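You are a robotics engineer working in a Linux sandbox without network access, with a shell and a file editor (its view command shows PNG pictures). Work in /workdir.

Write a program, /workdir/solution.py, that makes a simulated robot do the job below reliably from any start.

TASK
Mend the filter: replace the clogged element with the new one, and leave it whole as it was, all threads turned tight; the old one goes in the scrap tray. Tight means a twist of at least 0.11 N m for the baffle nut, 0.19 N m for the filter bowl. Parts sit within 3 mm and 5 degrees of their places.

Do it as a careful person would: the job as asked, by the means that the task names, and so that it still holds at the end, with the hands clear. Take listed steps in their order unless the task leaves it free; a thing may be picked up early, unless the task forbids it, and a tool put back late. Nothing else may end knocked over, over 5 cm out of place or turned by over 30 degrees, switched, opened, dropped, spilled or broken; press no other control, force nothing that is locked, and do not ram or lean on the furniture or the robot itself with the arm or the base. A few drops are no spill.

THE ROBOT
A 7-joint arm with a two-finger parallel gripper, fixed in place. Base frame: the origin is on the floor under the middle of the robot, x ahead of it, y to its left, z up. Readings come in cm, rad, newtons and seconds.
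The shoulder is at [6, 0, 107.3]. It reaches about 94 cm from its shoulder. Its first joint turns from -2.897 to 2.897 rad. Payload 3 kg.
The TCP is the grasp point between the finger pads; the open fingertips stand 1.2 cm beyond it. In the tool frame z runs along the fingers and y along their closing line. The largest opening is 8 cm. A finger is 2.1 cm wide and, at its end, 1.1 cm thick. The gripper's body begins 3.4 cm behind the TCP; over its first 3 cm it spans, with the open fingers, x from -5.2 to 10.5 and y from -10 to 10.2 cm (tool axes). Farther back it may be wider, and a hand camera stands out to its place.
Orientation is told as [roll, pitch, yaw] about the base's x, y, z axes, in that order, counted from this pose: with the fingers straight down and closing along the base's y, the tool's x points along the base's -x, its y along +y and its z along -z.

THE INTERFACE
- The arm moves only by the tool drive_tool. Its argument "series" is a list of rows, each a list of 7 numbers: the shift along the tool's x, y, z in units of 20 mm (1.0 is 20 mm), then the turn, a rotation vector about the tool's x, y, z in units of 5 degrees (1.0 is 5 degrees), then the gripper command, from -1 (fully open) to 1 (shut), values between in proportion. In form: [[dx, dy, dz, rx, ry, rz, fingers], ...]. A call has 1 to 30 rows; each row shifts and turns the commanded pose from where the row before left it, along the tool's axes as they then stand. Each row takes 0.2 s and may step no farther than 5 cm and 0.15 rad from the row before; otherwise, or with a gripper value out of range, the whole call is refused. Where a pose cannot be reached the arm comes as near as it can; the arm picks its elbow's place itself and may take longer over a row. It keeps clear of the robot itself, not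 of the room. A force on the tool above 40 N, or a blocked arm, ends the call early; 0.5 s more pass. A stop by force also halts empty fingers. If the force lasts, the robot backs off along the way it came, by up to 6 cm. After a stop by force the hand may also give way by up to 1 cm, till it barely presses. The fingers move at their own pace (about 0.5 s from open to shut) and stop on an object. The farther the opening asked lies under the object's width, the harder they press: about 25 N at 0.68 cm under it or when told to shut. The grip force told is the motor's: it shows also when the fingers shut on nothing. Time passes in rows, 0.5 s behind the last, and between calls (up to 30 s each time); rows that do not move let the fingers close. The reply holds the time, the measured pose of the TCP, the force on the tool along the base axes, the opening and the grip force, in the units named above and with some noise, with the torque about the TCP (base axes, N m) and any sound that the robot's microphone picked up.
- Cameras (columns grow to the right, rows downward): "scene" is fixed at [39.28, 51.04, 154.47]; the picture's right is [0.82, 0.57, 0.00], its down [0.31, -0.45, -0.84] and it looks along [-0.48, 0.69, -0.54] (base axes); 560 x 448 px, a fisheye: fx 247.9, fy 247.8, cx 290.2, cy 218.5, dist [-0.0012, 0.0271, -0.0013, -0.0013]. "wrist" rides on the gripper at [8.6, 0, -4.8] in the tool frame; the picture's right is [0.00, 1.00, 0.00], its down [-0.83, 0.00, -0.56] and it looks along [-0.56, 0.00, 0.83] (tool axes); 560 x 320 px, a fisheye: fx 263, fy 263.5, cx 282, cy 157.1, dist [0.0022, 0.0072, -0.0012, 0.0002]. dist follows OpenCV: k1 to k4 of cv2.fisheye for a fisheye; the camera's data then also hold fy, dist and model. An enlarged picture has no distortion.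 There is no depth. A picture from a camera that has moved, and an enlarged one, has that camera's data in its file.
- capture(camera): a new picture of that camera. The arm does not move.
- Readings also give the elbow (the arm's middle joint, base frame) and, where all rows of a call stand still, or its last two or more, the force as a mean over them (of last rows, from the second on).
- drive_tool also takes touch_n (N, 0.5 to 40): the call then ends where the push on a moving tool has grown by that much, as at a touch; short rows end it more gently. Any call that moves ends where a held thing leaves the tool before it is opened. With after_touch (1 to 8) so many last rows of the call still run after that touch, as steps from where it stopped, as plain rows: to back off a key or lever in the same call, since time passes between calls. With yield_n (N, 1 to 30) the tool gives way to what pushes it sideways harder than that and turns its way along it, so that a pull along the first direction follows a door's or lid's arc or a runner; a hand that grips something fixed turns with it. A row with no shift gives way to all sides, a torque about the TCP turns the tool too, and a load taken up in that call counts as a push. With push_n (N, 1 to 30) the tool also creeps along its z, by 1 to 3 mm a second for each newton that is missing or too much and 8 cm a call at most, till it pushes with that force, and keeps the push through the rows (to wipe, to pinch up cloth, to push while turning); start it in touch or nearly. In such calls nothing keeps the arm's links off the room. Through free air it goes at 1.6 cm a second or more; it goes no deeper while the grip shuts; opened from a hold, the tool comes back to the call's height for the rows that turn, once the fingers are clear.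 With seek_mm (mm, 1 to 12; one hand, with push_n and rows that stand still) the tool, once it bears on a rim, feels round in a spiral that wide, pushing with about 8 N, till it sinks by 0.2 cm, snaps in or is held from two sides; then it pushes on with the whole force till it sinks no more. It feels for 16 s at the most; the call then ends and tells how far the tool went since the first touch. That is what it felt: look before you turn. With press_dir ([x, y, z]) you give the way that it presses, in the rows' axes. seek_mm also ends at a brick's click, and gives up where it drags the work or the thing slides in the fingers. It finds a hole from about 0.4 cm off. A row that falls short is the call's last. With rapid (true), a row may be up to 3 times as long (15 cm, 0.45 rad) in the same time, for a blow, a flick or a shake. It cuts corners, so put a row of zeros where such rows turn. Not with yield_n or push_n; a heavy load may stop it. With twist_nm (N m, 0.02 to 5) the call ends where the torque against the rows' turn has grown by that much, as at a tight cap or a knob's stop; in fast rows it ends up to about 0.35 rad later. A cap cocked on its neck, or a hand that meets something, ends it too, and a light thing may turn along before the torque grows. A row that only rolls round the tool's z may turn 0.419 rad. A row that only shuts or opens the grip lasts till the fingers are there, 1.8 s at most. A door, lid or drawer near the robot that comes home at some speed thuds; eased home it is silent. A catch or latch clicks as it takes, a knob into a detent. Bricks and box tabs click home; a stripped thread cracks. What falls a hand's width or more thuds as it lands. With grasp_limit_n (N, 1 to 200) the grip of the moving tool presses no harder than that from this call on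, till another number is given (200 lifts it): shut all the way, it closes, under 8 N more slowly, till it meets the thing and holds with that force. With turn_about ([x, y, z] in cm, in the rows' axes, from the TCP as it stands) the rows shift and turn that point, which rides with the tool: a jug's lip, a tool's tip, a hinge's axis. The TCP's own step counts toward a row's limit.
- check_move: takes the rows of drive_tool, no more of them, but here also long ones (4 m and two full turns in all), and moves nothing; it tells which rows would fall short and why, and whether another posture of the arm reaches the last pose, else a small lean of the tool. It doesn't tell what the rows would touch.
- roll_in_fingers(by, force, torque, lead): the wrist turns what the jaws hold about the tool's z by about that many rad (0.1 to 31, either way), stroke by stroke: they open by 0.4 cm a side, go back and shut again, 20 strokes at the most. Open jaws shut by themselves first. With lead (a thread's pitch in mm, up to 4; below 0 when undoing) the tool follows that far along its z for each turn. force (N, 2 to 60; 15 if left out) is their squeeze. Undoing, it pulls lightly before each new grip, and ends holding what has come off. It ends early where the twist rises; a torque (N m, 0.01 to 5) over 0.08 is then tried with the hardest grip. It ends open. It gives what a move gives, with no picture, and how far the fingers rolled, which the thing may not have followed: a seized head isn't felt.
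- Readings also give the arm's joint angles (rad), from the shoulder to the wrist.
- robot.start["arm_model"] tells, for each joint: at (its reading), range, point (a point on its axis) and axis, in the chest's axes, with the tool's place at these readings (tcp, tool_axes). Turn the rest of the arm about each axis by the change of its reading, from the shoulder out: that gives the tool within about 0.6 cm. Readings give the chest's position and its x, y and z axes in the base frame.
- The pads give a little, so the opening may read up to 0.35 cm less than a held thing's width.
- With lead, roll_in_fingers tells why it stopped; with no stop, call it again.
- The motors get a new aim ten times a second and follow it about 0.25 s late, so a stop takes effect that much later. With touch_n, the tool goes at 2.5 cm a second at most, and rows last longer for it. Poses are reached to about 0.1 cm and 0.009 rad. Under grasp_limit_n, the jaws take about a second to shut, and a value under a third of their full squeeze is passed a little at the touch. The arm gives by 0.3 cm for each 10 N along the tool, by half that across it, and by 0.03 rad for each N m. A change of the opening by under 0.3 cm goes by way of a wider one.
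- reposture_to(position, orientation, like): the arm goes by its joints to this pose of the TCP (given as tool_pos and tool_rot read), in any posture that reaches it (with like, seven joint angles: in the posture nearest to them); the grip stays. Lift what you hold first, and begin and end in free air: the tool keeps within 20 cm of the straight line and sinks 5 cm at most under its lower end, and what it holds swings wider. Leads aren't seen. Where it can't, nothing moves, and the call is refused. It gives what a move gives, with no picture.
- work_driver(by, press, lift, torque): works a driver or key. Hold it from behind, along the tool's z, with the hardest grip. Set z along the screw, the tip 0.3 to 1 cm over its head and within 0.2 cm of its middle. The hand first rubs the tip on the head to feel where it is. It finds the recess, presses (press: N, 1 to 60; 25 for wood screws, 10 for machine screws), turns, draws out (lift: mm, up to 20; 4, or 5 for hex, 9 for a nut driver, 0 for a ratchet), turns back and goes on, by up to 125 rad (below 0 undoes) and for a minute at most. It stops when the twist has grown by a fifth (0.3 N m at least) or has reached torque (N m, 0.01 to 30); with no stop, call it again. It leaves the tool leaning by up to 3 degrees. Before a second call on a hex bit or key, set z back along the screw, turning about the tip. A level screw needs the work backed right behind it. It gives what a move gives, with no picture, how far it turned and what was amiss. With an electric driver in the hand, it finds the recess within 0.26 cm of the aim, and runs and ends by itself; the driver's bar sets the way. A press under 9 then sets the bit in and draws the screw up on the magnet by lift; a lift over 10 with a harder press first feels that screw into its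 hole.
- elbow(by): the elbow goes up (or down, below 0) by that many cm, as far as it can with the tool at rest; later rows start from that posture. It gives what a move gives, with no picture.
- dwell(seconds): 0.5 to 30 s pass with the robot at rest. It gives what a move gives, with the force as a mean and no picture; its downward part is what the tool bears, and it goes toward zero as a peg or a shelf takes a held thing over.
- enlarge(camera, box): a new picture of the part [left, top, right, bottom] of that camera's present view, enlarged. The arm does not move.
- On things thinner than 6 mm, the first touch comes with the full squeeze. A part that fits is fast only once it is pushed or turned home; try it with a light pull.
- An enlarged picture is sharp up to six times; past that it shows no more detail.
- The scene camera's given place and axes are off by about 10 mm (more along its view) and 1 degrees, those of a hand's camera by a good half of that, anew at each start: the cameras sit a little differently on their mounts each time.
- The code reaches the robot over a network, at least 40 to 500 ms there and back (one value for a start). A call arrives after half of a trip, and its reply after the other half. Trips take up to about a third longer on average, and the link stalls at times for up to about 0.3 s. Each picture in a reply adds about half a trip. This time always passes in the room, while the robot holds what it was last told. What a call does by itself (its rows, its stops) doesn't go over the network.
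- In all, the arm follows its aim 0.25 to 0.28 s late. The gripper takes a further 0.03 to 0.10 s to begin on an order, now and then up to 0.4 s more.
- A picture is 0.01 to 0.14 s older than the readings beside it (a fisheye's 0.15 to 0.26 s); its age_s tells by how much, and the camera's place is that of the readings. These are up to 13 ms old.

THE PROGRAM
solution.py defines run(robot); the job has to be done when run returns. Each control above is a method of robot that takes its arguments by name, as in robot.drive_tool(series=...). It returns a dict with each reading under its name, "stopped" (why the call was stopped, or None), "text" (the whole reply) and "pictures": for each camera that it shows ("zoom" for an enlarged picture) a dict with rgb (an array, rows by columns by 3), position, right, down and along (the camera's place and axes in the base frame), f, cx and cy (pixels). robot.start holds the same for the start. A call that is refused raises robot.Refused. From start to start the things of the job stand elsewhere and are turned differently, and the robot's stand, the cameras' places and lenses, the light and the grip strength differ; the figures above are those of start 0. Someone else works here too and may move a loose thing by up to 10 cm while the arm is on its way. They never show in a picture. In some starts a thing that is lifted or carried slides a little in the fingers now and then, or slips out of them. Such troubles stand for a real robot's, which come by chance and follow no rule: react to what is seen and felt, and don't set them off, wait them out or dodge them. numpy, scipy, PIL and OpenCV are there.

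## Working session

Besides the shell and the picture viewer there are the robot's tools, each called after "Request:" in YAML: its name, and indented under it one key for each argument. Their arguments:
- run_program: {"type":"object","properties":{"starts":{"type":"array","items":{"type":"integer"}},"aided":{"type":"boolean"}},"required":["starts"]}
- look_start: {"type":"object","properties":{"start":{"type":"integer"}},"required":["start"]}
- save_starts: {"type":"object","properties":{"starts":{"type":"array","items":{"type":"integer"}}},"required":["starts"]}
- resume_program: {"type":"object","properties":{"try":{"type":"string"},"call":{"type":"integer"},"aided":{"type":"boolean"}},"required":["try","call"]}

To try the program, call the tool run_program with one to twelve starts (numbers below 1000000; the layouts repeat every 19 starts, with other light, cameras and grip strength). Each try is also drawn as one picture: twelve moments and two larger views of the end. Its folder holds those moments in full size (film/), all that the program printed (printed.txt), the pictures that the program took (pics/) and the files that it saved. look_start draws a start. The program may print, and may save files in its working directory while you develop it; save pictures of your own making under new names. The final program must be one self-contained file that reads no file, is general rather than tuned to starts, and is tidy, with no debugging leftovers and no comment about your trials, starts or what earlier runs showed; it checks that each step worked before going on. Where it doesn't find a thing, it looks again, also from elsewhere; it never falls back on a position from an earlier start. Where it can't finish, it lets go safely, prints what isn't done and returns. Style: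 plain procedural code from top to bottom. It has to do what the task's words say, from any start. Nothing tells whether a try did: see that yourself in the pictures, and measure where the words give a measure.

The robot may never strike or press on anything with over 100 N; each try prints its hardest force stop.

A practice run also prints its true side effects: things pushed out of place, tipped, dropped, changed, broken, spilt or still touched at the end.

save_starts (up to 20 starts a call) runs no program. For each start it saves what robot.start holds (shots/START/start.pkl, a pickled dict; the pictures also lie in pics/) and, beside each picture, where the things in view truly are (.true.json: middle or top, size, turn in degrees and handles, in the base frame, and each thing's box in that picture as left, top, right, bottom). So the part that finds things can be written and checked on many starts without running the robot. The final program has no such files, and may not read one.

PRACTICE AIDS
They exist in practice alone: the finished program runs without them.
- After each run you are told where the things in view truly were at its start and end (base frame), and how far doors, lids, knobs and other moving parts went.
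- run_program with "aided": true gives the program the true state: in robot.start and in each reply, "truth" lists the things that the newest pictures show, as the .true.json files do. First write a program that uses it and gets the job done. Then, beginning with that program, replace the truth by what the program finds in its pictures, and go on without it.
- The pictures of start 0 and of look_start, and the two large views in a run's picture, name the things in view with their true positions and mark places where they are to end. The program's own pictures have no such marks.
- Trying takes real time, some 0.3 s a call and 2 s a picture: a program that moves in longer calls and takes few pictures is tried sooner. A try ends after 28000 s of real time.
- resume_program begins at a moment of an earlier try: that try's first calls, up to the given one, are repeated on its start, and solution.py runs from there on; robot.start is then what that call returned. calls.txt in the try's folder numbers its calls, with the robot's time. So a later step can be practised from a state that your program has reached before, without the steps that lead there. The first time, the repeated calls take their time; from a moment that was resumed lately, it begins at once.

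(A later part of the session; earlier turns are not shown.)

```bash
cd /workdir; ls dev dev/src; cat dev/build.sh; wc -l dev/src/*; cat dev/ed.py
```

```text
dev:
a1.py
a2.py
bowl.pkl
build.sh
c0.py
c1.py
data.py
drags.py
drops.py
e1.py
e2.py
e3.py
e4.py
e5.py
e6.py
e7.py
ed.py
ev.sh
hooks.py
hooks_exp.py
hooks_rake.py
hooks_reach.py
l.sh
lg.sh
lib.py
lib2.py
main.py
mont.py
rk.sh
sh.py
solution_026.py
solution_033.py
solution_exp_029.py
src
src_015
src_017
src_022
src_024
src_026
src_029
src_031
src_033
sum.py
t0.py
t1.py
t10.py
t11.py
t12.py
t2.py
t3.py
t4.py
t5.py
t6.py
t7.py
t8.py
t9.py
v0.py
v1.py

dev/src:
1_head.py
2_move.py
3_see.py
4_job.py
#!/bin/bash
# build.sh [DROPS]  -> with hooks;  build.sh final -> plain
cd /workdir; cat dev/src/[1-4]_*.py > dev/main.py
if [ "$1" = final ]; then cp dev/main.py solution.py; else (cat dev/main.py; echo "DROPS = lambda p: ${1:-[]}"; cat dev/hooks.py) > solution.py; fi
python3 -m py_compile solution.py
  262 dev/src/1_head.py
  158 dev/src/2_move.py
  414 dev/src/3_see.py
  499 dev/src/4_job.py
 1333 total
def sub(path, old, new, count=1):
    s=open(path).read(); assert s.count(old)>=1, (path, old[:60]); open(path,'w').write(s.replace(old,new,count))
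def cut(path, a, b, new):
    s=open(path).read(); i=s.index(a); j=s.index(b,i) if b else len(s); open(path,'w').write(s[:i]+new+s[j:])
H,M,S,J,K=['/workdir/dev/'+x for x in('src/1_head.py','src/2_move.py','src/3_see.py','src/4_job.py','hooks.py')]
```

```bash
cd /workdir; cat dev/src/1_head.py dev/src/2_move.py
```

```text
"""Mend the air filter: bowl and baffle nut off, old element to the tray, new one in, nut and bowl tight.

Lengths are in cm, angles in rad. Everything is found with the wrist camera, whose mount is first
calibrated on the four screws of the filter's base plate.
"""
from contextlib import suppress

import cv2
import numpy as np
from scipy.optimize import least_squares
from scipy.spatial.transform import Rotation

UP = np.array([0.0, 0.0, 1.0])
FLAT = np.array([1.0, 1.0, 0.0])
SHOULDER = np.array([6.0, 0.0, 107.3])
YAW_LOW, YAW_HIGH = -1.4, 2.6  # the wrist's stroke, counted from the arm's bearing

# Colours, as multiples of the bench's grey.
BLACK, WHITE, BROWN = np.array([0.36, 0.36, 0.38]), np.array([1.6, 1.6, 1.55]), np.array([0.7, 0.45, 0.3])
SLATE, BRASS, GLASS = np.array([0.5, 0.5, 0.52]), np.array([1.4, 1.05, 0.5]), np.array([0.7, 0.76, 0.77])

# The loose parts are bodies of revolution. "solids" and "glass" are their outlines as (radius, height over
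# the foot), "grip" is the height at which they are held and "width" their width there, "seat" is the foot's
# height over the bench when fitted, "tilts" are the leans at which they can lie, "lead" is the thread's
# pitch and "tight" the twist to be felt at its end (N m).
BOWL, NUT, OLD, NEW = "filter bowl", "baffle nut", "clogged element", "new element"
TUBE = dict(length=4.0, radius=1.4, width=2.75, grip=3.05, seat=5.6, tilts=(0, np.pi / 2))
SLEEVE, BORE = [(0.92, 0), (1.4, 0), (1.4, 4), (0.92, 4)], [(0.92, 4), (0.92, 0)]
PARTS = {
    BOWL: dict(length=9.2, radius=2.8, width=4.9, grip=6.4, seat=5.6, tilts=(0, 1.64), lead=0.2, tight=0.27,
               solids=[(SLATE, [(2.2, 0), (2.74, 0), (2.74, 2.0), (2.2, 2.0), (2.2, 0)]),
                       (BRASS, [(0, 8.1), (0.55, 8.1), (0.55, 8.6), (0.33, 8.6), (0.33, 9.2), (0, 9.2)])],
               glass=[(2.42, 2.0), (2.42, 4.3), (2.42, 6.6), (2.25, 7.3), (1.75, 7.85), (0.6, 8.1)]),
    NUT: dict(length=1.9, radius=1.7, width=2.35, grip=1.9, seat=9.6, tilts=(0, 1.87, np.pi), lead=0.1, tight=0.17,
              solids=[(BLACK, [(0, 0), (1.7, 0), (1.7, 0.3), (1.2, 0.3), (1.2, 1.9), (0, 1.9)])]),
    OLD: dict(TUBE, solids=[(BROWN, SLEEVE), (0.35 * BROWN, BORE)]),
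    NEW: dict(TUBE, solids=[(WHITE, SLEEVE), (0.35 * WHITE, BORE)]),
}
THREAD = 0.6  # length of both threads
STUD_TOP = 10.3
SCREWS, SCREW_TOP = np.array([[-3.8, -5.8], [-3.8, 5.8], [3.8, 5.8], [3.8, -5.8]]), 1.1
PLATE, TRAY = (5.0, 7.0, 0.6), (6.0, 8.0, 3.0)  # half depth, half width, height

arm = {}   # latest readings, commanded pose, camera mount, and what the hand holds
room = {}  # what has been found on the bench


class Setback(Exception):
    """A step did not work out; it may be tried again."""


class Impasse(Setback):
    """A part is nowhere to be seen or cannot be reached; more tries are of little use."""


# ---------------------------------------------------------------- geometry

def unit(v):
    return v / np.linalg.norm(v, axis=-1, keepdims=True)


def wrap(angle):
    return (angle + np.pi) % (2 * np.pi) - np.pi


def angle_from(cosine):
    return np.arccos(np.clip(cosine, -1, 1))


def apart(a, b):
    """Distance as seen from above."""
    return np.linalg.norm((a - b) * FLAT, axis=-1)


def heading(yaw):
    """The level directions along and to the left of a yaw."""
    return np.array([[np.cos(yaw), np.sin(yaw), 0], [-np.sin(yaw), np.cos(yaw), 0]])


def bearing(point):
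    return np.arctan2(point[..., 1] - SHOULDER[1], point[..., 0] - SHOULDER[0])


def across(axis):
    """Two directions square to an axis."""
    first = unit(np.cross(axis, [0.6, 0.8, 0.05]))
    return np.array([first, np.cross(axis, first)])


def lattice(centre, axes, half_a, half_b, step):
    a, b = (np.arange(-round(half / step), round(half / step) + 1) * step for half in (half_a, half_b))
    return centre + a[:, None, None] * axes[0] + b[None, :, None] * axes[1]


def tool_axes(yaw, pitch=0.0, roll=0.0):
    """Fingers down at pitch 0; a positive pitch lifts the camera's side of the hand."""
    angles = np.stack(np.broadcast_arrays(roll, pitch, yaw), -1)
    return Rotation.from_euler("xyz", angles).as_matrix() * [-1, 1, -1]


def wrist_yaw(yaw, point):
    """The same yaw, counted so that it lies in the last joint's range at that point."""
    middle = bearing(point) + 0.75
    return middle + wrap(yaw - middle)


def angles_of(point, axes):
    _, pitch, yaw = Rotation.from_matrix(axes * [-1, 1, -1]).as_euler("xyz")
    return wrist_yaw(yaw, point), pitch


def spokes(axis):
    turn = np.linspace(0, 2 * np.pi, 25)
    return np.c_[np.cos(turn), np.sin(turn)] @ across(axis)


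def skin(name, foot, axis):
    """Points on a part's surface."""
    part = PARTS[name]
    outline = [point for _, line in part["solids"] for point in line] + part.get("glass", [])
    rim = spokes(axis)[::2]
    return np.concatenate([foot + height * axis + radius * rim for radius, height in outline])


def foot_height(name, axis):
    """Height of a part's foot over the surface that it rests on."""
    return -skin(name, np.zeros(3), axis)[:, 2].min()


def middle_of(name):
    foot, axis = room["parts"][name]
    return foot + axis * PARTS[name]["length"] / 2


# ---------------------------------------------------------------- obstacles

def block(centre, yaw, half, top, radius=0.0, lean=0.0):
    """An obstacle that stands on the bench: a rectangle, grown by a radius, that may lean back."""
    return dict(centre=centre, axes=heading(yaw), half=np.array(half), top=top, radius=radius, lean=lean)


def walls(centre, yaw, half, top, thick):
    """The four sides of a rectangle."""
    ahead, left = heading(yaw) * (np.array(half) - thick / 2)[:, None]
    return ([block(centre + side * ahead, yaw, (thick / 2, half[1]), top) for side in (-1, 1)]
            + [block(centre + side * left, yaw, (half[0], thick / 2), top) for side in (-1, 1)])


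def filter_blocks():
    """The filter's head, ports, neck and stud, and the parts that are on it."""
    base, yaw = room["base"], room["yaw"]
    blocks = [block(base, yaw, (3.1, 3.1), 5.7), block(base, yaw, (1.1, 5.8), 4.2),
              block(base, yaw, (0, 0), 6.5, 2.3), block(base, yaw, (0, 0), STUD_TOP, 0.8)]
    for name in room["fitted"]:
        part = PARTS[name]
        blocks.append(block(base, yaw, (0, 0), part["seat"] + part["length"], part["radius"]))
    return blocks


def fixtures():
    """All obstacles but the loose parts."""
    base, yaw = room["base"], room["yaw"]
    return (filter_blocks() + room["leaflet"] + walls(*room["tray"], np.add(TRAY[:2], 0.15), TRAY[2], 0.9)
            + walls(base, yaw, PLATE[:2], PLATE[2], 0.2)
            + [block(base + screw, 0, (0, 0), SCREW_TOP, 0.5) for screw in SCREWS @ heading(yaw)])


def part_block(name):
    """A loose part as an obstacle."""
    part, (foot, axis) = PARTS[name], room["parts"][name]
    top = skin(name, foot, axis)[:, 2].max() - room["base"][2]
    if abs(axis[2]) > 0.7:
        return block(foot, 0, (0, 0), top, part["radius"])
    return block(middle_of(name), np.arctan2(axis[1], axis[0]), (part["length"] / 2 + 0.3, part["radius"]), top)


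def obstacles(but=None):
    return fixtures() + [part_block(name) for name in room["parts"] if name != but]


def distance_to(blocks, points):
    """How far each point is from the nearest obstacle."""
    nearest = np.full(points.shape[:-1], 99.0)
    height = points[..., 2] - room["base"][2]
    for b in blocks:
        local = (points - b["centre"]) @ b["axes"].T
        local[..., 0] -= b["lean"] * height
        beside = np.linalg.norm(np.maximum(np.abs(local) - b["half"], 0), axis=-1) - b["radius"]
        nearest = np.minimum(nearest, np.hypot(np.maximum(beside, 0), np.maximum(height - b["top"], 0)))
    return nearest


def in_tray(point, margin=0.0):
    centre, yaw = room["tray"]
    return bool(np.all(np.abs(heading(yaw) @ (point - centre)) < np.array(TRAY[:2]) - margin))


def floor_at(point):
    """Height of whatever bears a loose part there: bench, tray or base plate."""
    on_plate = np.all(np.abs(heading(room["yaw"]) @ (point - room["base"])) < PLATE[:2])
    return room["base"][2] + (0.55 if on_plate or in_tray(point) else 0.0)


def inside_bench(point):
    """Distance from the bench's edge, below zero beyond it."""
    return cv2.pointPolygonTest(room["bench"], (float(point[0]), float(point[1])), True)


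def body_points():
    """The gripper's body and its camera, in the tool's axes."""
    points = []
    for back, front, half in ((-5.2, 3.2, 10.2), (3.2, 10.5, 3.0)):
        xs, ys = np.linspace(back, front, 7), np.linspace(-half, half, int(1.5 * half) + 1)
        points += [[x, y, z] for x in xs for y in ys for z in (-3.4, -6.5, -9.5)
                   if z == -3.4 or x in (back, front) or abs(y) == half]
    return np.array(points)


BODY = body_points()
FINGER = np.array([[x, y, z] for z, thick in ((1.2, 1.1), (0, 1.4), (-1.2, 1.8), (-3.4, 2.9))
                   for x in (-1.05, 0, 1.05) for y in (0, thick)])


def finger_points(opening, side):
    """One finger, in the tool's axes."""
    return (FINGER + np.multiply.outer(opening, [[0, 0.5, 0]])) * [1, side, 1]


def carried(local, points, axes):
    """Where points that ride with the tool are, for each of several poses."""
    return points[:, None] + local @ axes.transpose(0, 2, 1)


def wrist_of(points, axes, towards):
    """The middle of the wrist, which stands off the tool's axis on the side that the arm comes from."""
    along, inward = axes[..., 2], towards - points
    return points - 21 * along + 8.8 * unit(inward - along * (inward * along).sum(-1, keepdims=True))


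def stretch_at(points, axes):
    """How far the wrist has to be from the shoulder at several poses."""
    return np.linalg.norm(wrist_of(points, axes, SHOULDER) - SHOULDER, axis=1)


def hand_at(points, axes, opening):
    """Spheres that cover the fingers, the gripper's body and the wrist at several poses: (centres, radii)."""
    pieces = [(finger_points(opening, 1), 0.2), (finger_points(opening, -1), 0.2), (BODY, 0.5),
              (np.outer([-12, -17, -21], UP), 6.4)]
    wrist = wrist_of(points, axes, SHOULDER + 30 * UP)
    centres = [carried(local, points, axes) for local, _ in pieces] + [wrist[:, None]]
    radii = [np.full(local.shape[-2], radius) for local, radius in pieces] + [[8]]
    return np.concatenate(centres, 1), np.concatenate(radii)


def room_beside(blocks, hand):
    return (distance_to(blocks, hand[0]) - hand[1]).min(1)


def room_below(floor, hand):
    return (hand[0][..., 2] - floor - hand[1]).min(1)


# ---------------------------------------------------------------- moving

def note(reply):
    """Keep a reply's readings."""
    roll, pitch, yaw = reply["tool_rot"]
    arm.update(point=np.array(reply["tool_pos"], float), axes=tool_axes(yaw, pitch, roll), gap=reply["finger_gap"],
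               force=reply["wrist_force"], joints=reply["joint angles"])
    return reply


def rows_for(poses, opening):
    """The rows that take the commanded pose through the given poses."""
    rows, (point, axes) = [], arm["aim"]
    for new_point, new_axes in poses:
        turn = np.degrees(Rotation.from_matrix(axes.T @ new_axes).as_rotvec())
        rows.append([*((new_point - point) @ axes / 2).tolist(), *(turn / 5).tolist(), float(1 - opening / 4)])
        point, axes = new_point, new_axes
    return rows


def drive(robot, poses, **options):
    """One call of drive_tool. Keeps track of the commanded pose, and notices when a held part is lost."""
    reply = note(robot.drive_tool(series=rows_for(poses, arm["opening"]), **options))
    (start, _), (point, axes) = arm["aim"], poses[-1]
    stopped = reply["stopped"] or ""
    if "row's line" in stopped and np.linalg.norm(point - start) > 0.01:
        way = unit(point - start)
        point = start + way * (way @ (arm["point"] - start))
    elif stopped or np.linalg.norm(point - arm["point"]) > 0.7:
        point, axes = arm["point"], arm["axes"]
    elif "push_n" in options:
        point = point * FLAT + arm["point"] * UP
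    elif np.linalg.norm(reply["wrist_force"]) < 2:
        point = point + 0.4 * (arm["point"] - point)
        axes = axes @ Rotation.from_rotvec(0.4 * Rotation.from_matrix(axes.T @ arm["axes"]).as_rotvec()).as_matrix()
    arm["aim"] = point, axes
    if arm["held"] and (arm["gap"] < 1.2 or "left the tool" in stopped):
        name, arm["held"] = arm["held"]["name"], None
        room["parts"][name] = arm["point"] * FLAT + room["base"] * UP, UP
        raise Setback(f"the {name} slipped out of the fingers")
    return reply


def line(begin, end, step, turn):
    """Poses along a straight line between two (point, yaw, pitch)."""
    count = int(max(1, np.ceil(np.linalg.norm(end[0] - begin[0]) / step),
                    np.ceil(np.hypot(end[1] - begin[1], end[2] - begin[2]) / turn)))
    poses = []
    for share in np.arange(1, count + 1) / count:
        point, yaw, pitch = (a + share * (b - a) for a, b in zip(begin, end))
        poses.append((point, tool_axes(yaw, pitch)))
    return poses


def aim_now():
    return (arm["aim"][0], *angles_of(*arm["aim"]))


def follow(robot, poses, touch=None):
    """Go through the poses. With touch (N), stop at a contact and tell whether there was one."""
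    for first in range(0, len(poses), 30):
        stopped = drive(robot, poses[first:first + 30], **({"touch_n": touch} if touch else {}))["stopped"]
        if stopped and touch and "out of reach" not in stopped:
            return True
        if stopped:
            raise Setback(f"a move was stopped ({stopped})")
    return False


def move(robot, point, yaw=None, pitch=None, touch=None):
    """Move in a straight line; with touch, gently."""
    begin = aim_now()
    end = (point, begin[1] if yaw is None else yaw, begin[2] if pitch is None else pitch)
    return follow(robot, line(begin, end, 0.3 if touch else 2.0 if arm["held"] else 4.0, 0.11), touch)


def settle(robot, point, yaw, pitch=0.0):
    """Bring the tool to a nearby pose as exactly as the arm can."""
    for _ in range(5):
        move(robot, point, yaw, pitch)
        if apart(arm["point"], point) < 0.08:
            return


def set_fingers(robot, opening):
    """Open the fingers that wide, which lets go of a held part, or shut them with 0."""
    if opening > 0:
        arm["held"] = None
    arm["opening"] = min(opening, 8.0)
    drive(robot, [arm["aim"]] * 3)


def spin(robot, angle, rise=0.0, rate=0.4, **options):
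    """Turn the tool about its own axis, anticlockwise from above, while it rises."""
    point, axes = arm["aim"]
    count = int(max(1, np.ceil(abs(angle) / rate)))
    poses = [(point - axes[:, 2] * rise * share, axes @ Rotation.from_euler("z", -angle * share).as_matrix())
             for share in np.arange(1, count + 1) / count]
    return drive(robot, poses, **options)


def route(end, step, turn):
    """Points and axes from here to a (point, yaw, pitch), drawn in where the way would overstretch the arm."""
    points, axes = (np.array(column) for column in zip(arm["aim"], *line(aim_now(), end, step, turn)))
    stretch = stretch_at(points, axes)
    excess = np.maximum(stretch - np.maximum(np.linspace(stretch[0], stretch[-1], len(points)), 68), 0)
    return points - 1.1 * excess[:, None] * unit((points - SHOULDER) * FLAT), axes


def in_reach(robot, point, yaw, pitch):
    """Whether the arm gets to that pose, coming from above, with a little to spare."""
    points, axes = route((point + 6 * UP + 0.6 * heading(bearing(point))[0], yaw, pitch), 15, 0.5)
    poses = [*zip(points[1:], axes[1:]), (points[-1] - 6 * UP, axes[-1])]
    return "would fall short" not in robot.check_move(series=rows_for(poses, arm["opening"]))


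def travel(robot, point, yaw, pitch=0.0):
    """Go to a pose over the obstacles. A held part is carried low, so that it cannot fall far."""
    blocks, held, bench = obstacles(), arm["held"], room["base"][2]
    points, axes = route((point, yaw, pitch), 2.0 if held else 3.0, 0.11)
    points[1:-1, 2] = np.clip(bench + (0 if held else 22), points[:, 2].min(), points[:, 2].max())
    tight = np.arange(len(points))
    while tight.size:
        hand = hand_at(points[tight], axes[tight], max(arm["gap"], arm["opening"]))
        spare = np.minimum(room_beside(blocks, hand), room_below(bench + 0.5, hand))
        if held:
            load = carried(skin(**held), points[tight], axes[tight]), 0.4
            spare = np.minimum.reduce([spare, room_beside(blocks, load), room_below(bench + 0.5, load)])
        tight = tight[spare < (1.2 if held else 1.6)]
        points[tight, 2] += 0.3
    rows_apart = np.abs(np.subtract.outer(*2 * [np.arange(len(points))]))
    points[:, 2] = (points[:, 2] - 2.5 * np.maximum(rows_apart - 1, 0)).max(1)
    if points[0, 2] > arm["aim"][0][2] + 0.1:
        move(robot, points[0])
    follow(robot, list(zip(points, axes))[1:])
    safe = max(point[2], bench + 12)
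    if points[-1, 2] > safe + 0.1:
        move(robot, point * FLAT + safe * UP)
    if min(points[-1, 2], safe) > point[2] + 0.1 and move(robot, point, touch=6):
        raise Setback("the hand met something on its way down")


def rise_to(robot, height):
    """Lift the hand gently to at least that height over the bench."""
    if arm["point"][2] < room["base"][2] + height:
        move(robot, arm["aim"][0] * FLAT + (room["base"][2] + height) * UP, touch=15)


def unwind_arm(robot):
    """Bring the arm back to its plain posture, high over the bench."""
    with suppress(Setback):
        rise_to(robot, 34)
    turn = float(bearing(room["base"]))
    point = SHOULDER * FLAT + 50 * heading(turn)[0] + (room["base"][2] + 35) * UP
    note(robot.reposture_to(position=point.tolist(), orientation=[0, 0, turn], like=[turn, 0, 0, 2.2, 0, 1, 0]))
    arm["aim"] = arm["point"], arm["axes"]
```

```bash
cd /workdir; sed -n 1,420p dev/src/4_job.py
```

```text
# ---------------------------------------------------------------- picking and placing

PITCHES = np.arange(-9, 10) * 0.09
RAKE_PITCHES = [-0.4]  # the bowl is taken aslant when it is to serve as a rake


def fan(point, first_yaw, pitches):
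    """The ways in which the hand could be held at a point: (yaws, pitches, tool axes)."""
    yaws, pitches = np.meshgrid(wrist_yaw(first_yaw + np.arange(24) * np.pi / 12, point), pitches)
    return yaws.ravel(), pitches.ravel(), tool_axes(yaws.ravel(), pitches.ravel())


def best_in_reach(robot, costs, points, yaws, pitches):
    """The number of the cheapest pose that the arm reaches, or None.

    Poses cost more if they stretch the arm, wind up the last joint or bend the wrist backwards.
    """
    stretch, turns = stretch_at(points, tool_axes(yaws, pitches)), yaws - bearing(points)
    backwards = 0.2 - np.sin(pitches) * np.cos(turns) - 0.0106 * apart(points, SHOULDER)
    costs = costs + 0.1 * np.maximum(stretch - 68, 0) + 0.03 * np.abs(turns - 0.3) + 5 * np.maximum(backwards, 0)
    usable = np.flatnonzero(np.isfinite(costs) & (stretch < 73) & (turns > -1.9) & (turns < 3.5))
    for number in usable[np.argsort(costs[usable])][:60]:
        if in_reach(robot, points[number], yaws[number], pitches[number]):
            return number
    return None


def as_held(name, axis):
    """A part's axis in the tool's axes, once the fingers have squared it. An element may go either end up."""
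    axis = unit(axis * np.where(np.abs(axis[..., 1:2]) < 0.7, [1, 0, 1], [0, 1, 0]))
    return axis * np.where((name in (OLD, NEW)) & (axis[..., 2:] > 0), -1, 1)


def plan_grasp(robot, name, may_shift, pitches):
    """A grasp from which a part can be stood up, or None: point, yaw, pitch, opening and the parts in its way."""
    part, (foot, axis), middle = PARTS[name], room["parts"][name], middle_of(name)
    floor = floor_at(middle)
    yaws, pitches, axes = fan(middle, np.arctan2(axis[1], axis[0]) if abs(axis[2]) < 0.7 else bearing(middle), pitches)
    held = as_held(name, axis @ axes)
    agreement, square, tilt = (axis @ axes * held).sum(1), held[:, 1] == 0, angle_from(-held[:, 2])
    offset = (part["grip"] - part["length"] / 2) * (square & (axis[2] > -0.7))
    points = middle + np.outer(np.sign(agreement) * offset, axis)
    points[:, 2] = np.maximum(points[:, 2], floor + 0.35 + 1.2 * np.cos(pitches) + 1.05 * np.abs(np.sin(pitches)))
    inside = (skin(name, foot, axis) - points[:, None]) @ axes
    openings = np.minimum(8, 2 * np.abs(inside[..., 1]).max(1) + 1.8)
    hand = hand_at(points, axes, openings)

    verticals = tool_axes(0, PITCHES)[:, 2]
    verticals = verticals[(BODY @ verticals.T).min(0) + part["grip"] > 0.2]
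    skew, lean_left = angle_from(np.abs(agreement)), angle_from((held @ verticals.T).max(1))
    costs = (2 * lean_left + 1.5 * skew + 0.25 * (pitches ** 2 + np.minimum(tilt ** 2, 2))
             + (1.5 if "lead" in part else 0.3) * (tilt > 0.01))
    fits = np.where(square, skew < 0.55, (skew < 0.3) & (part["length"] < 6)) & (inside[..., 2].min(1) > -3.25)
    costs[~fits | (room_below(floor, hand) <= 0)] = np.inf
    spare = {other: room_beside([part_block(other)], hand) for other in room["parts"] if other != name}
    for other, beside in [(None, room_beside(fixtures(), hand)), *spare.items()]:
        costs += np.where(beside > 0, 0.4 * np.maximum(1.5 - beside, 0) ** 2, 4 if other and may_shift else np.inf)
    best = best_in_reach(robot, costs, points, yaws, pitches)
    if best is None:
        return None
    return points[best], yaws[best], pitches[best], openings[best], [o for o in spare if spare[o][best] <= 0]


def open_space(points, but=None):
    """How far points on the bench are from the obstacles and from a strip along the bench's edge."""
    return np.minimum(distance_to(obstacles(but), points), [inside_bench(point) - 3 for point in points])


def plan_drag(robot, name, way):
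    """The pose in which the shut fingertips bear on a part, or the held bowl's rim just behind it; or None."""
    below, held = middle_of(name) * FLAT + room["base"] * UP, arm["held"]
    yaws, pitches, axes = fan(below, bearing(below), PITCHES)
    tips, costs = 1.2 * axes[..., 2] - 1.05 * np.sign(pitches)[:, None] * axes[..., 0], pitches ** 2
    if held:
        lean = axes @ held["axis"]
        tips = axes @ held["foot"] + PARTS[BOWL]["radius"] * unit(lean * lean[:, 2:] - 1.001 * UP) + 2 * unit(way)
        costs = np.where((lean @ unit(way) > 0.7) & (lean[:, 2] > 0.25), -lean @ way, np.inf)
    points = below * FLAT + skin(name, *room["parts"][name])[:, 2].max() * UP - tips
    hands = [hand_at(points + share * way, axes, arm["gap"] if held else 0.0) for share in (0, 0.5, 1)]
    spare = np.min([(room_beside(obstacles(but=name), hand), room_below(below[2], hand)) for hand in hands], (0, 1))
    costs += np.where(spare > 0.3, 0.4 * np.maximum(1.5 - spare, 0) ** 2, np.inf)
    best = best_in_reach(robot, costs, points, yaws, pitches)
    return None if best is None else (points[best], yaws[best], pitches[best])


def drag_clear(robot, name):
    """Press on a part that cannot be grasped where it lies, and draw it into the open.

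    The shut fingertips do that; where they don't reach, the bowl is held out aslant as a rake.
    """
    below = middle_of(name) * FLAT + room["base"] * UP
    way = max(max(6, apart(below, SHOULDER) - 84) * spokes(UP),
              key=lambda way: np.minimum(open_space(np.linspace(below, below + way, 5), name), 6).sum()
              - 2 * max(apart(below + way, SHOULDER) - 70, 0))
    plan = plan_drag(robot, name, way)
    if plan is None and name != BOWL and BOWL in room["parts"] and pick(robot, BOWL, False, RAKE_PITCHES):
        plan = plan_drag(robot, name, way)
    if plan is None:
        raise Impasse(f"the {name} is out of the hand's reach")
    point, yaw, pitch = plan
    set_fingers(robot, 0)
    travel(robot, point + 1.5 * UP, yaw, pitch)
    if move(robot, point - 1.3 * UP, touch=2):
        poses = [(arm["aim"][0] + min(share, 1) * way, arm["aim"][1]) for share in np.arange(1, 28) / 24]
        drive(robot, poses, push_n=2 if arm["held"] else 3, press_dir=(-UP @ arm["axes"]).tolist())
        foot, axis = room["parts"][name]
        room["parts"][name] = foot + way, axis
    move(robot, arm["aim"][0] + 2 * UP, touch=10)
    if arm["held"]:
        put_down(robot, free_places())


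def still_there(robot, name):
    """Look at a part from close by, and correct its pose if it is seen where it was."""
    score, foot, axis = refine(for_part(look(robot), name), name, *room["parts"][name])
    if score < 0.5 or apart(foot, room["parts"][name][0]) > 0.6 + 0.08 * PARTS[name]["length"]:
        return False
    room["parts"][name] = foot, axis
    return True


def take_hold(robot, name, foot, axis):
    """Shut the fingers on a part, which centres it. Tells whether they hold it; if not, they open again."""
    part, opening = PARTS[name], arm["opening"]
    set_fingers(robot, 0)
    if not part["width"] - 0.7 < arm["gap"] < part["width"] + 1.5:
        set_fingers(robot, opening)
        return False
    middle = (foot + axis * part["length"] / 2 - arm["point"]) @ arm["axes"] * [1, 0, 1]
    axis = as_held(name, axis @ arm["axes"])
    arm["held"] = dict(name=name, foot=middle - axis * part["length"] / 2, axis=axis)
    room["parts"].pop(name, None)
    return True


def pick(robot, name, may_shift=True, pitches=PITCHES):
    """Find a loose part and take it, looking again from just above it. Tells whether it was found."""
    doubted = room["base"]
    for _ in range(8):
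        if not locate(robot, name):
            return False
        grasp = plan_grasp(robot, name, may_shift, pitches)
        if grasp is None:
            drag_clear(robot, name)
            continue
        point, yaw, pitch, opening, in_the_way = grasp
        if in_the_way:
            if pick(robot, in_the_way[0], may_shift=False):
                put_down(robot, free_places())
            continue
        rise = skin(name, *room["parts"][name])[:, 2].max() + 3.2 - point[2] - 8 * min(pitch, 0)
        before = middle_of(name)
        set_fingers(robot, opening)
        travel(robot, point + rise * UP, yaw, pitch)
        if not still_there(robot, name) and apart(before, doubted) > 0.5:
            doubted = before
            continue
        point = point + (middle_of(name) - before) * FLAT
        settle(robot, point + rise * UP, yaw, pitch)
        if move(robot, point, touch=4) or not take_hold(robot, name, *room["parts"][name]):
            move(robot, point + rise * UP)
            break
        move(robot, arm["aim"][0] + 1.5 * UP, touch=10)
        return True
    raise Setback(f"the {name} could not be grasped")


def free_places():
    """Open places on the bench near the filter, the best first. The arm's way to each loose part is kept free."""
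    points = lattice(room["base"], heading(room["yaw"]), 30, 30, 2.0).reshape(-1, 3)
    space = open_space(points)
    too_far = np.maximum(apart(points, SHOULDER) - 68, 0)
    merit = np.minimum(space, 8) - 0.15 * apart(points, room["base"]) - 0.5 * too_far
    for foot, _ in room["parts"].values():
        lane = np.clip(apart(foot, SHOULDER) - 70, 0, 12) * heading(bearing(foot))[0]
        merit -= 0.4 * np.maximum(17 - np.minimum(apart(points, foot), apart(points, foot - lane)), 0)
    return [points[i] for i in np.argsort(-merit) if space[i] > 3.5 and not in_tray(points[i])]


def plan_release(robot, place):
    """The pose that stands the held part on a place, as nearly upright as may be, or None.

    Gives point, yaw and pitch, the lean that the part has then, and the room that is left under the hand.
    """
    held = arm["held"]
    upright = np.clip(np.arctan2(held["axis"][0], -held["axis"][2]), PITCHES[0], PITCHES[-1])
    yaws, pitches, axes = fan(place, aim_now()[1], np.r_[PITCHES, upright])
    points = place - axes @ held["foot"] * FLAT - np.outer((axes[:, 2] @ skin(**held).T).min(1), UP)
    hand = hand_at(points, axes, min(8, arm["gap"] + 2.2))
    beside, below = room_beside(obstacles(), hand), room_below(floor_at(place), hand)
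    leans_left = angle_from(axes[:, 2] @ held["axis"])
    turns = np.abs(yaws - aim_now()[1])
    costs = 8 * leans_left + 0.4 * np.maximum(2 - beside, 0) + 0.05 * turns + 0.1 * np.abs(pitches)
    costs[(beside < 0.3) | (below < -0.4)] = np.inf
    points -= np.outer(np.minimum(below, 0), UP)
    best = best_in_reach(robot, costs, points, yaws, pitches)
    return None if best is None else (points[best], yaws[best], pitches[best], leans_left[best], below[best])


def put_down(robot, places):
    """Set the held part down at the first place that will do."""
    name, opening = arm["held"]["name"], arm["gap"] + 2.2
    for place in places[:12]:
        place = place * FLAT + floor_at(place) * UP
        plan = plan_release(robot, place)
        if plan:
            break
    else:
        raise Setback(f"there is no place to put the {name} down")
    point, yaw, pitch, _, below = plan
    travel(robot, point + 2.5 * UP, yaw, pitch)
    move(robot, point - np.clip(below, 0, 0.6) * UP, touch=2.5)
    set_fingers(robot, arm["gap"] + 0.6)
    set_fingers(robot, opening)
    room["parts"][name] = place, UP
    move(robot, arm["aim"][0] + 4 * UP)


# ---------------------------------------------------------------- work on the filter

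def grip_point(name, above):
    """Where the fingers take a part that is on the filter, so far above its seat."""
    return room["base"] + (PARTS[name]["seat"] + above + PARTS[name]["grip"]) * UP


def regrip(robot, name, turn, above):
    """Open, turn the wrist, centre on the filter's axis and shut. Tells whether the part is in the fingers."""
    yaw = bearing(room["base"]) + turn
    set_fingers(robot, PARTS[name]["width"] + 1.6)
    spin(robot, yaw - aim_now()[1])
    settle(robot, grip_point(name, above), yaw)
    return take_hold(robot, name, room["base"] + (PARTS[name]["seat"] + above) * UP, UP)


def reach_for_fitted(robot, name, turn, above):
    """Bring the open fingers down round a part on the filter."""
    yaw, part = bearing(room["base"]) + turn, PARTS[name]
    over = grip_point(name, above + part["length"] - part["grip"] + 3)
    travel(robot, over + 2 * UP, yaw)
    set_fingers(robot, 2 * part["radius"] + 2)
    settle(robot, over, yaw)
    if move(robot, grip_point(name, above), touch=6):
        raise Setback(f"the fingers met something on their way to the {name}")


def is_fast(robot):
    """Pull lightly at the held part. If it comes along, it stays 0.6 cm higher."""
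    point = arm["aim"][0]
    for rise in (0.15, 0.3, 0.45, 0.6):
        move(robot, point + rise * UP)
        if arm["force"][2] < -4:
            move(robot, point)
            return True
    return False


def unscrew(robot, name, above):
    """Turn a part off its thread and end holding it. Tells whether it was there at all."""
    stroke = YAW_HIGH - YAW_LOW
    rise = PARTS[name]["lead"] * stroke / (2 * np.pi)
    for count in range(20):
        if not regrip(robot, name, YAW_LOW, min(above + count * rise, THREAD)):
            return False
        move(robot, arm["aim"][0] + 0.08 * UP)
        spin(robot, stroke, rise, twist_nm=1.0)
        if not is_fast(robot):
            return True
    raise Setback(f"the {name} does not come off")


def take_from_filter(robot, name):
    """Free a part that is on the filter and lift it clear. Tells whether it was there."""
    threaded = "lead" in PARTS[name]
    above = 0 if name in room["fitted"] else THREAD
    room["fitted"].add(name)
    reach_for_fitted(robot, name, YAW_LOW if threaded else 0, above)
    there = unscrew(robot, name, above) if threaded else regrip(robot, name, 0, above)
    room["fitted"].remove(name)
    if there:
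        top = room["base"][2] + max(b["top"] for b in filter_blocks())
        if move(robot, arm["aim"][0] * FLAT + (top + 1.7 - arm["held"]["foot"] @ arm["axes"][2]) * UP, touch=12):
            set_fingers(robot, arm["gap"] + 2)
            raise Setback(f"the {name} caught on its way up")
    return there


def fetch(robot, name):
    """End holding a part so that it can go onto the filter; if need be it is first stood up in the open.

    Gives the hand's yaw and pitch for fitting it.
    """
    for _ in range(8):
        if not (pick(robot, name) or take_from_filter(robot, name)):
            raise Impasse(f"the {name} was not found")
        if "lead" not in PARTS[name]:
            plan = plan_release(robot, room["base"] + PARTS[name]["seat"] * UP)
            if plan and plan[3] < 0.03:
                return plan[1:3]
        elif arm["held"]["axis"][2] < -0.998:
            return bearing(room["base"]) + YAW_HIGH, 0.0
        put_down(robot, free_places())
    raise Setback(f"the {name} could not be stood up")


def tighten(robot, name):
    """Turn on in small steps. Tells whether the wanted twist was felt three times, or the thread's hard end."""
    tight, felt = PARTS[name]["tight"], 0
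    for _ in range(24):
        twist = spin(robot, -0.035)["moment"][2]
        felt += twist > tight
        if felt == 3 or twist > 1.45 * tight:
            return True
    return False


def feel_in(robot, push):
    """Press the held part down and feel round until it sinks or is held from two sides."""
    drive(robot, [arm["aim"]] * 3, push_n=push, seek_mm=3, press_dir=(-UP @ arm["axes"]).tolist())


def lower_onto_filter(robot, name, above, yaw, pitch):
    """Bring the held part over the filter's axis and down until it bears, at about that height over its seat."""
    point = room["base"] + (PARTS[name]["seat"] + above) * UP - tool_axes(yaw, pitch) @ arm["held"]["foot"]
    top = max(b["top"] for b in filter_blocks())
    over = point + (top + 2.2 - PARTS[name]["seat"] - above) * UP
    travel(robot, over, yaw, pitch)
    settle(robot, over, yaw, pitch)
    if over[2] - point[2] > 3:
        if move(robot, point + 2 * UP, touch=3):
            raise Setback(f"the {name} caught on the filter")
        settle(robot, point + 2 * UP, yaw, pitch)
    if not move(robot, point - 0.8 * UP, touch=3):
        raise Setback(f"the {name} did not meet its seat")


def take_off(robot, name):
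    """Take a part off the filter and set it down: the old element in the tray, the others on the bench."""
    expected = name in room["fitted"]
    if not expected and name in room["parts"]:
        return
    if name == OLD:
        find_tray(robot)
    if take_from_filter(robot, name):
        put_down(robot, [room["tray"][0]] if name == OLD else free_places())
    elif expected:
        raise Setback(f"the {name} is not on the filter")


def scrap(robot, name):
    """See that the old element is in the tray, and bring it there if it is not."""
    for _ in range(4):
        find_tray(robot)
        if not locate(robot, name):
            raise Impasse(f"the {name} was not found")
        if in_tray(middle_of(name), 1.3):
            return
        if pick(robot, name):
            put_down(robot, [room["tray"][0]])
    raise Setback(f"the {name} does not stay in the tray")


def off_seat(robot, name):
    """How far a part on the filter seems to be from its seat, in two views; infinite if it isn't seen there."""
    foot, misses = room["base"] + PARTS[name]["seat"] * UP, []
    middle = foot + PARTS[name]["length"] / 2 * UP
    for turn in (0, 1.5):
        travel(robot, *viewpoint(robot, middle, 17, turn, 0.6))
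        score, seen, _ = match(for_part(look(robot), name), name, middle, [UP], 1.8, 0.05, floor=foot[2])
        misses.append(apart(seen, foot) if score > 0.35 else np.inf)
    return np.mean(misses)


def fit_element(robot, name):
    """Put the new element over the stud and see that it is down on its seat."""
    lower_onto_filter(robot, name, 0, *fetch(robot, name))
    feel_in(robot, 4)
    room["fitted"].add(name)
    set_fingers(robot, 4.8)
    for turn in (1.5, 0, 1.5, None):
        if off_seat(robot, name) < 0.25:
            return
        if turn is not None:
            reach_for_fitted(robot, name, turn, 0.3)
            if not regrip(robot, name, turn, 0.3):
                break
            move(robot, grip_point(name, -1.2), touch=5)
            set_fingers(robot, 4.8)
    room["fitted"].remove(name)
    raise Setback(f"the {name} is not on its seat")


def screw_on(robot, name):
    """Start a part on its thread, run it down and turn it tight."""
    part, stroke = PARTS[name], YAW_HIGH - YAW_LOW
    room["fitted"].discard(name)
    yaw, pitch = fetch(robot, name)
    for count in range(3):
        lower_onto_filter(robot, name, THREAD, yaw, pitch)
        if count:
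            feel_in(robot, 6)
        spin(robot, -stroke, rate=0.3, push_n=4, twist_nm=0.15)
        if is_fast(robot):
            break
    else:
        raise Setback(f"the {name} does not take its thread")
    room["fitted"].add(name)
    feed, wound = part["lead"] / (2 * np.pi), bearing(room["base"]) + YAW_HIGH
    sunk = feed * (wound - aim_now()[1])
    for _ in range(20):
        if not regrip(robot, name, YAW_HIGH, max(THREAD - sunk, 0)):
            room["fitted"].remove(name)
            raise Setback(f"the {name} fell off its thread")
        stopped = spin(robot, -stroke, -feed * stroke, 0.25, twist_nm=0.45 * part["tight"])["stopped"]
        sunk += feed * (wound - aim_now()[1])
        if stopped and regrip(robot, name, 0.5, max(THREAD - sunk, 0)) and tighten(robot, name):
            break
    else:
        raise Setback(f"the {name} does not get tight")
    if sunk < 0.7 * THREAD:
        unscrew(robot, name, THREAD - sunk)
```

```bash
cd /workdir; sed -n 420,500p dev/src/4_job.py; cat dev/hooks.py; diff -r dev/src_033 dev/src
```

```text
        unscrew(robot, name, THREAD - sunk)
        room["fitted"].remove(name)
        raise Setback(f"the {name} jammed before the end of its thread")
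    set_fingers(robot, 2 * part["radius"] + 2)
    move(robot, grip_point(name, 6))


# ---------------------------------------------------------------- the job

def holds_loose_part():
    return arm["held"] and arm["held"]["name"] not in room["fitted"]


def clear_hand(robot, afresh=False):
    """Put down whatever is held, or leave it on the filter if it is fast there, and lift the hand.

    The arm then takes up its plain posture if a joint has turned over, or to begin afresh.
    """
    with suppress(Setback, robot.Refused):
        if holds_loose_part():
            put_down(robot, free_places())
    with suppress(Setback, robot.Refused):
        if holds_loose_part():
            move(robot, arm["point"] * FLAT + (room["base"][2] + 2) * UP, touch=2.5)
    set_fingers(robot, max(arm["gap"] + 2, 5))
    with suppress(Setback, robot.Refused):
        rise_to(robot, 20)
    with suppress(Setback, robot.Refused):
        _, _, upper_arm, elbow, forearm, wrist, _ = arm["joints"]
        if afresh or abs(upper_arm) > 1.6 or elbow < 0.45 or abs(forearm) > 1.3 or wrist < 0.3:
            unwind_arm(robot)


def attempt(robot, step, name):
    """Look round and run a step, again if it meets a setback. Tells whether it worked."""
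    tries = 9
    while tries > 0:
        try:
            look_round(robot, name)
            step(robot, name)
            return True
        except (Setback, robot.Refused) as trouble:
            print(f"{name}: {trouble}")
            tries -= 4 if isinstance(trouble, Impasse) else 1
            clear_hand(robot, afresh=tries < 8)
    return False


def mend(robot):
    """Do the steps in their order. Gives the list of what is not done."""
    survey(robot)
    steps = [(take_off, BOWL, "take the bowl off"), (take_off, NUT, "take the baffle nut off"),
             (take_off, OLD, "take the clogged element out"), (scrap, OLD, None),
             (fit_element, NEW, "put the new element in"), (screw_on, NUT, "screw the baffle nut tight"),
             (screw_on, BOWL, "screw the bowl tight")]
    left = []
    for index, (step, name, words) in enumerate(steps):
        if not attempt(robot, step, name) and words:
            left = [words for _, _, words in steps[index:] if words]
            break
    if OLD in room["fitted"] or not attempt(robot, scrap, OLD):
        left.append("put the clogged element in the scrap tray")
    clear_hand(robot)
    return left


def run(robot):
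    note(robot.start)
    lens = robot.start["pictures"]["wrist"]
    camera_axes = Rotation.from_matrix([lens["right"], lens["down"], lens["along"]]).as_matrix()
    arm.update(aim=(arm["point"], arm["axes"]), opening=8.0, held=None, lens=lens,
               mount=((lens["position"] - arm["point"]) @ arm["axes"], camera_axes @ arm["axes"]))
    shade = np.log(lens["rgb"].reshape(-1, 3).astype(np.float32) + 10)
    arm["grey"] = np.median(shade - shade.mean(1, keepdims=True), axis=0)
    room.update(fitted={OLD, NUT, BOWL}, parts={})
    try:
        left = mend(robot)
    except (Setback, robot.Refused) as trouble:
        left = [f"the rest of the job ({trouble})"]
    print("Not done: " + "; ".join(left) if left else "The filter is mended.")


# ================================================================ practice hooks
import pickle as _pk, time as _tm, traceback as _tb, sys as _sys
np.set_printoptions(precision=2, suppress=True, linewidth=250)
_LOG = open('log.txt', 'w'); _PICS = open('shots.pkl', 'wb'); _D = dict(truth={}, clock=0, n=0, depth=0, drops=0)
def _log(*a): _LOG.write(' '.join(f'{x:.2f}' if isinstance(x, float) else str(x) for x in a) + '\n'); _LOG.flush()
_note, _look, _part_in, _run, _travel, _match = note, look, part_in, run, travel, match
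def note(r):
    _note(r); _D['clock'] = r['clock']; _D['truth'].update({t['name']: t for t in r.get('truth', []) if 'centre' in t})
    h = arm.get('held'); t = _D['truth'].get(h['name']) if h else None
    f = _sys._getframe(1); names = []
    while f and len(names) < 3:
        if f.f_code.co_name not in ('drive', 'wrapped', 'note'): names.append(f.f_code.co_name)
        f = f.f_back
    _log('   .', r['clock'], '<'.join(names), 'p', np.array(r['tool_pos']), 'r', np.array(r['tool_rot']), 'F', np.array(r['wrist_force']), 'Mz', r['moment'][2], 'g', r['finger_gap'], r['finger_force'], 'q', np.array(r['joint angles']),
         ('STOP ' + r['stopped'][:90]) if r['stopped'] else '', r.get('sound', '') or '', *[l for l in r['text'].split('\n') if 'hear' in l or 'thud' in l or 'crack' in l or 'click' in l],
         *(('| off', (np.array(t['centre']) - arm['point']) @ arm['axes'], 'est', h['foot'] + h['axis'] * PARTS[h['name']]['length'] / 2, 'tilt', t['tilt'], 'yaw', t['yaw']) if t else ()))
    return r
def look(robot, *a, **k):
    pic = _look(robot, *a, **k); _D['n'] += 1; pic['n'] = _D['n']
    _pk.dump(dict(n=_D['n'], by=_sys._getframe(1).f_code.co_name, pic={k: v for k, v in pic.items() if k not in ('log', 'valid')}, gap=arm['gap'], grey=arm['grey'], mount=arm['mount'],
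                  room=__import__('copy').deepcopy(room), truth=dict(_D['truth']), fresh=_D.get('fresh'), clock=_D['clock']), _PICS); _PICS.flush()
    return pic
_refine = refine
def refine(*a):
    r = _refine(*a); _D['fits'].append(r); t = _D['truth'].get(a[1])
    if _sys._getframe(1).f_code.co_name == 'still_there': _log(' NEAR pic', a[0]['n'], a[1], r[0], *(('err', r[1] + r[2] * PARTS[a[1]]['length'] / 2 - t['centre']) if t else ()))
    return r
def part_in(pic, name, centre, radius):
    t0 = _tm.process_time(); _D['fits'] = []; r = _part_in(pic, name, centre, radius); t = _D['truth'].get(name)
    fits = sorted(_D['fits'], key=lambda f: -f[0]); L = PARTS[name]['length']
    _log(' SEE', _D['clock'], 'pic', pic['n'], name, 'rad', radius, 'cpu', _tm.process_time() - t0, 'OK' if r[0] > .52 else 'NONE', 'scores', [(round(f[0], 2), round(np.degrees(np.arccos(f[2][2])))) for f in fits[:4]],
         *(('at', fits[0][1] + fits[0][2] * L / 2, 'yaw', np.degrees(np.arctan2(fits[0][2][1], fits[0][2][0]))) if fits else ()),
         *(('err', fits[0][1] + fits[0][2] * L / 2 - t['centre'], 'true tilt', t['tilt'], t['yaw']) if t and fits else ()))
    return r
def _wrap(fn):
    f = globals()[fn]
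    def wrapped(*a, **k):
        _log('>' * (_D['depth'] + 1), _D['clock'], fn, *[x for x in a if isinstance(x, (str, float, int))]); _D['depth'] += 1
        try: r = f(*a, **k)
        except Exception as e: _log('!!', _D['clock'], fn, type(e).__name__, e); raise
        finally: _D['depth'] -= 1
        if fn in ('plan_grasp', 'plan_drag', 'plan_release', 'off_seat', 'still_there', 'is_fast', 'tighten'): _log('  =', fn, r)
        if fn == 'survey': _log('  = room', room['base'], np.degrees(room['yaw']), 'true', _D['truth'].get(BOWL, {}).get('centre'), 'tray', room['tray'], 'leaflet', [(b['centre'], b['axes'][0]) for b in room['leaflet']])
        return r
    globals()[fn] = wrapped
for _f in 'survey search_filter calibrate find_tray locate plan_grasp still_there pick plan_release take_from_filter put_down fetch unscrew tighten lower_onto_filter take_off scrap off_seat fit_element screw_on clear_hand drag_clear plan_drag'.split(): _wrap(_f)
_DROPS = []; _follow = follow; _rng = [None]
def follow(robot, poses, touch=None):
    h = arm['held']; f = _sys._getframe(1)
    if h and f.f_code.co_name == 'travel' and (h['name'], f.f_back.f_code.co_name) in _DROPS:
        _DROPS.remove((h['name'], f.f_back.f_code.co_name)); k = int(_rng[0].integers(0, len(poses)))
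        poses = (poses + [poses[-1]] * 3)[:k + 3]
        while len(poses) > 30: _follow(robot, poses[:20]); poses = poses[20:]; k -= 20
        rows = rows_for(poses, 0)
        for r in rows[k:]: r[6] = float(1 - (arm['gap'] + .8) / 4)
        _log('DROP', h['name'], f.f_back.f_code.co_name, 'at', heading(room['yaw']) @ (poses[k][0] - room['base']), 'height', float((poses[k][0] + poses[k][1] @ h['foot'] - room['base'])[2]))
        note(robot.drive_tool(series=rows)); arm['aim'] = arm['point'], arm['axes']; arm['gap'] = 0
        name, arm['held'] = h['name'], None
        room['parts'][name] = arm['point'] * FLAT + room['base'] * UP, UP
        raise Setback('dropped for practice')
    return _follow(robot, poses, touch)
_print = print
def print(s):
    if 'practice' not in s and s != _D.get('last'): _print(s)
    _D['last'] = s
_plan_grasp = plan_grasp
def plan_grasp(robot, name, may_shift, pitches):
    if (name, 'drag') in _DROPS and (name, 'lower_onto_filter') not in _DROPS[:_DROPS.index((name, 'drag'))]: _DROPS.remove((name, 'drag')); return None
    return _plan_grasp(robot, name, may_shift, pitches)
class _Spy:
    def __init__(s, r): s.r = r
    def __getattr__(s, n):
        f = getattr(s.r, n)
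        if n not in ('capture', 'enlarge'): return f
        def g(**k):
            r = f(**k); T = {t['name']: t for t in r.get('truth', []) if 'centre' in t}; _D['truth'].update(T); _D['fresh'] = list(T); return r
        return g
def run(robot):
    _DROPS.extend(DROPS(robot.start['tool_pos'])); _rng[0] = np.random.default_rng(int(robot.start['pictures']['wrist']['rgb'].sum()) % 100000)
    try: _run(_Spy(robot))
    except Exception: _log(_tb.format_exc()); print(_tb.format_exc()[-600:])
    _log('END', _D['clock'], _D['truth'])
diff -r dev/src_033/2_move.py dev/src/2_move.py
121c121
<     points[1:-1, 2] = points[:, 2].min() if held else points[:, 2].max()
---
>     points[1:-1, 2] = np.clip(bench + (0 if held else 22), points[:, 2].min(), points[:, 2].max())
diff -r dev/src_033/4_job.py dev/src/4_job.py
436c436
<     The arm then takes up its plain posture if its shoulder or wrist has turned over, or to start afresh.
---
>     The arm then takes up its plain posture if a joint has turned over, or to begin afresh.
448,449c448,449
<         _, _, upper_arm, _, forearm, wrist, _ = arm["joints"]
<         if afresh or abs(upper_arm) > 1.6 or abs(forearm) > 1.3 or wrist < 0.3:
---
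>         _, _, upper_arm, elbow, forearm, wrist, _ = arm["joints"]
>         if afresh or abs(upper_arm) > 1.6 or elbow < 0.45 or abs(forearm) > 1.3 or wrist < 0.3:
```

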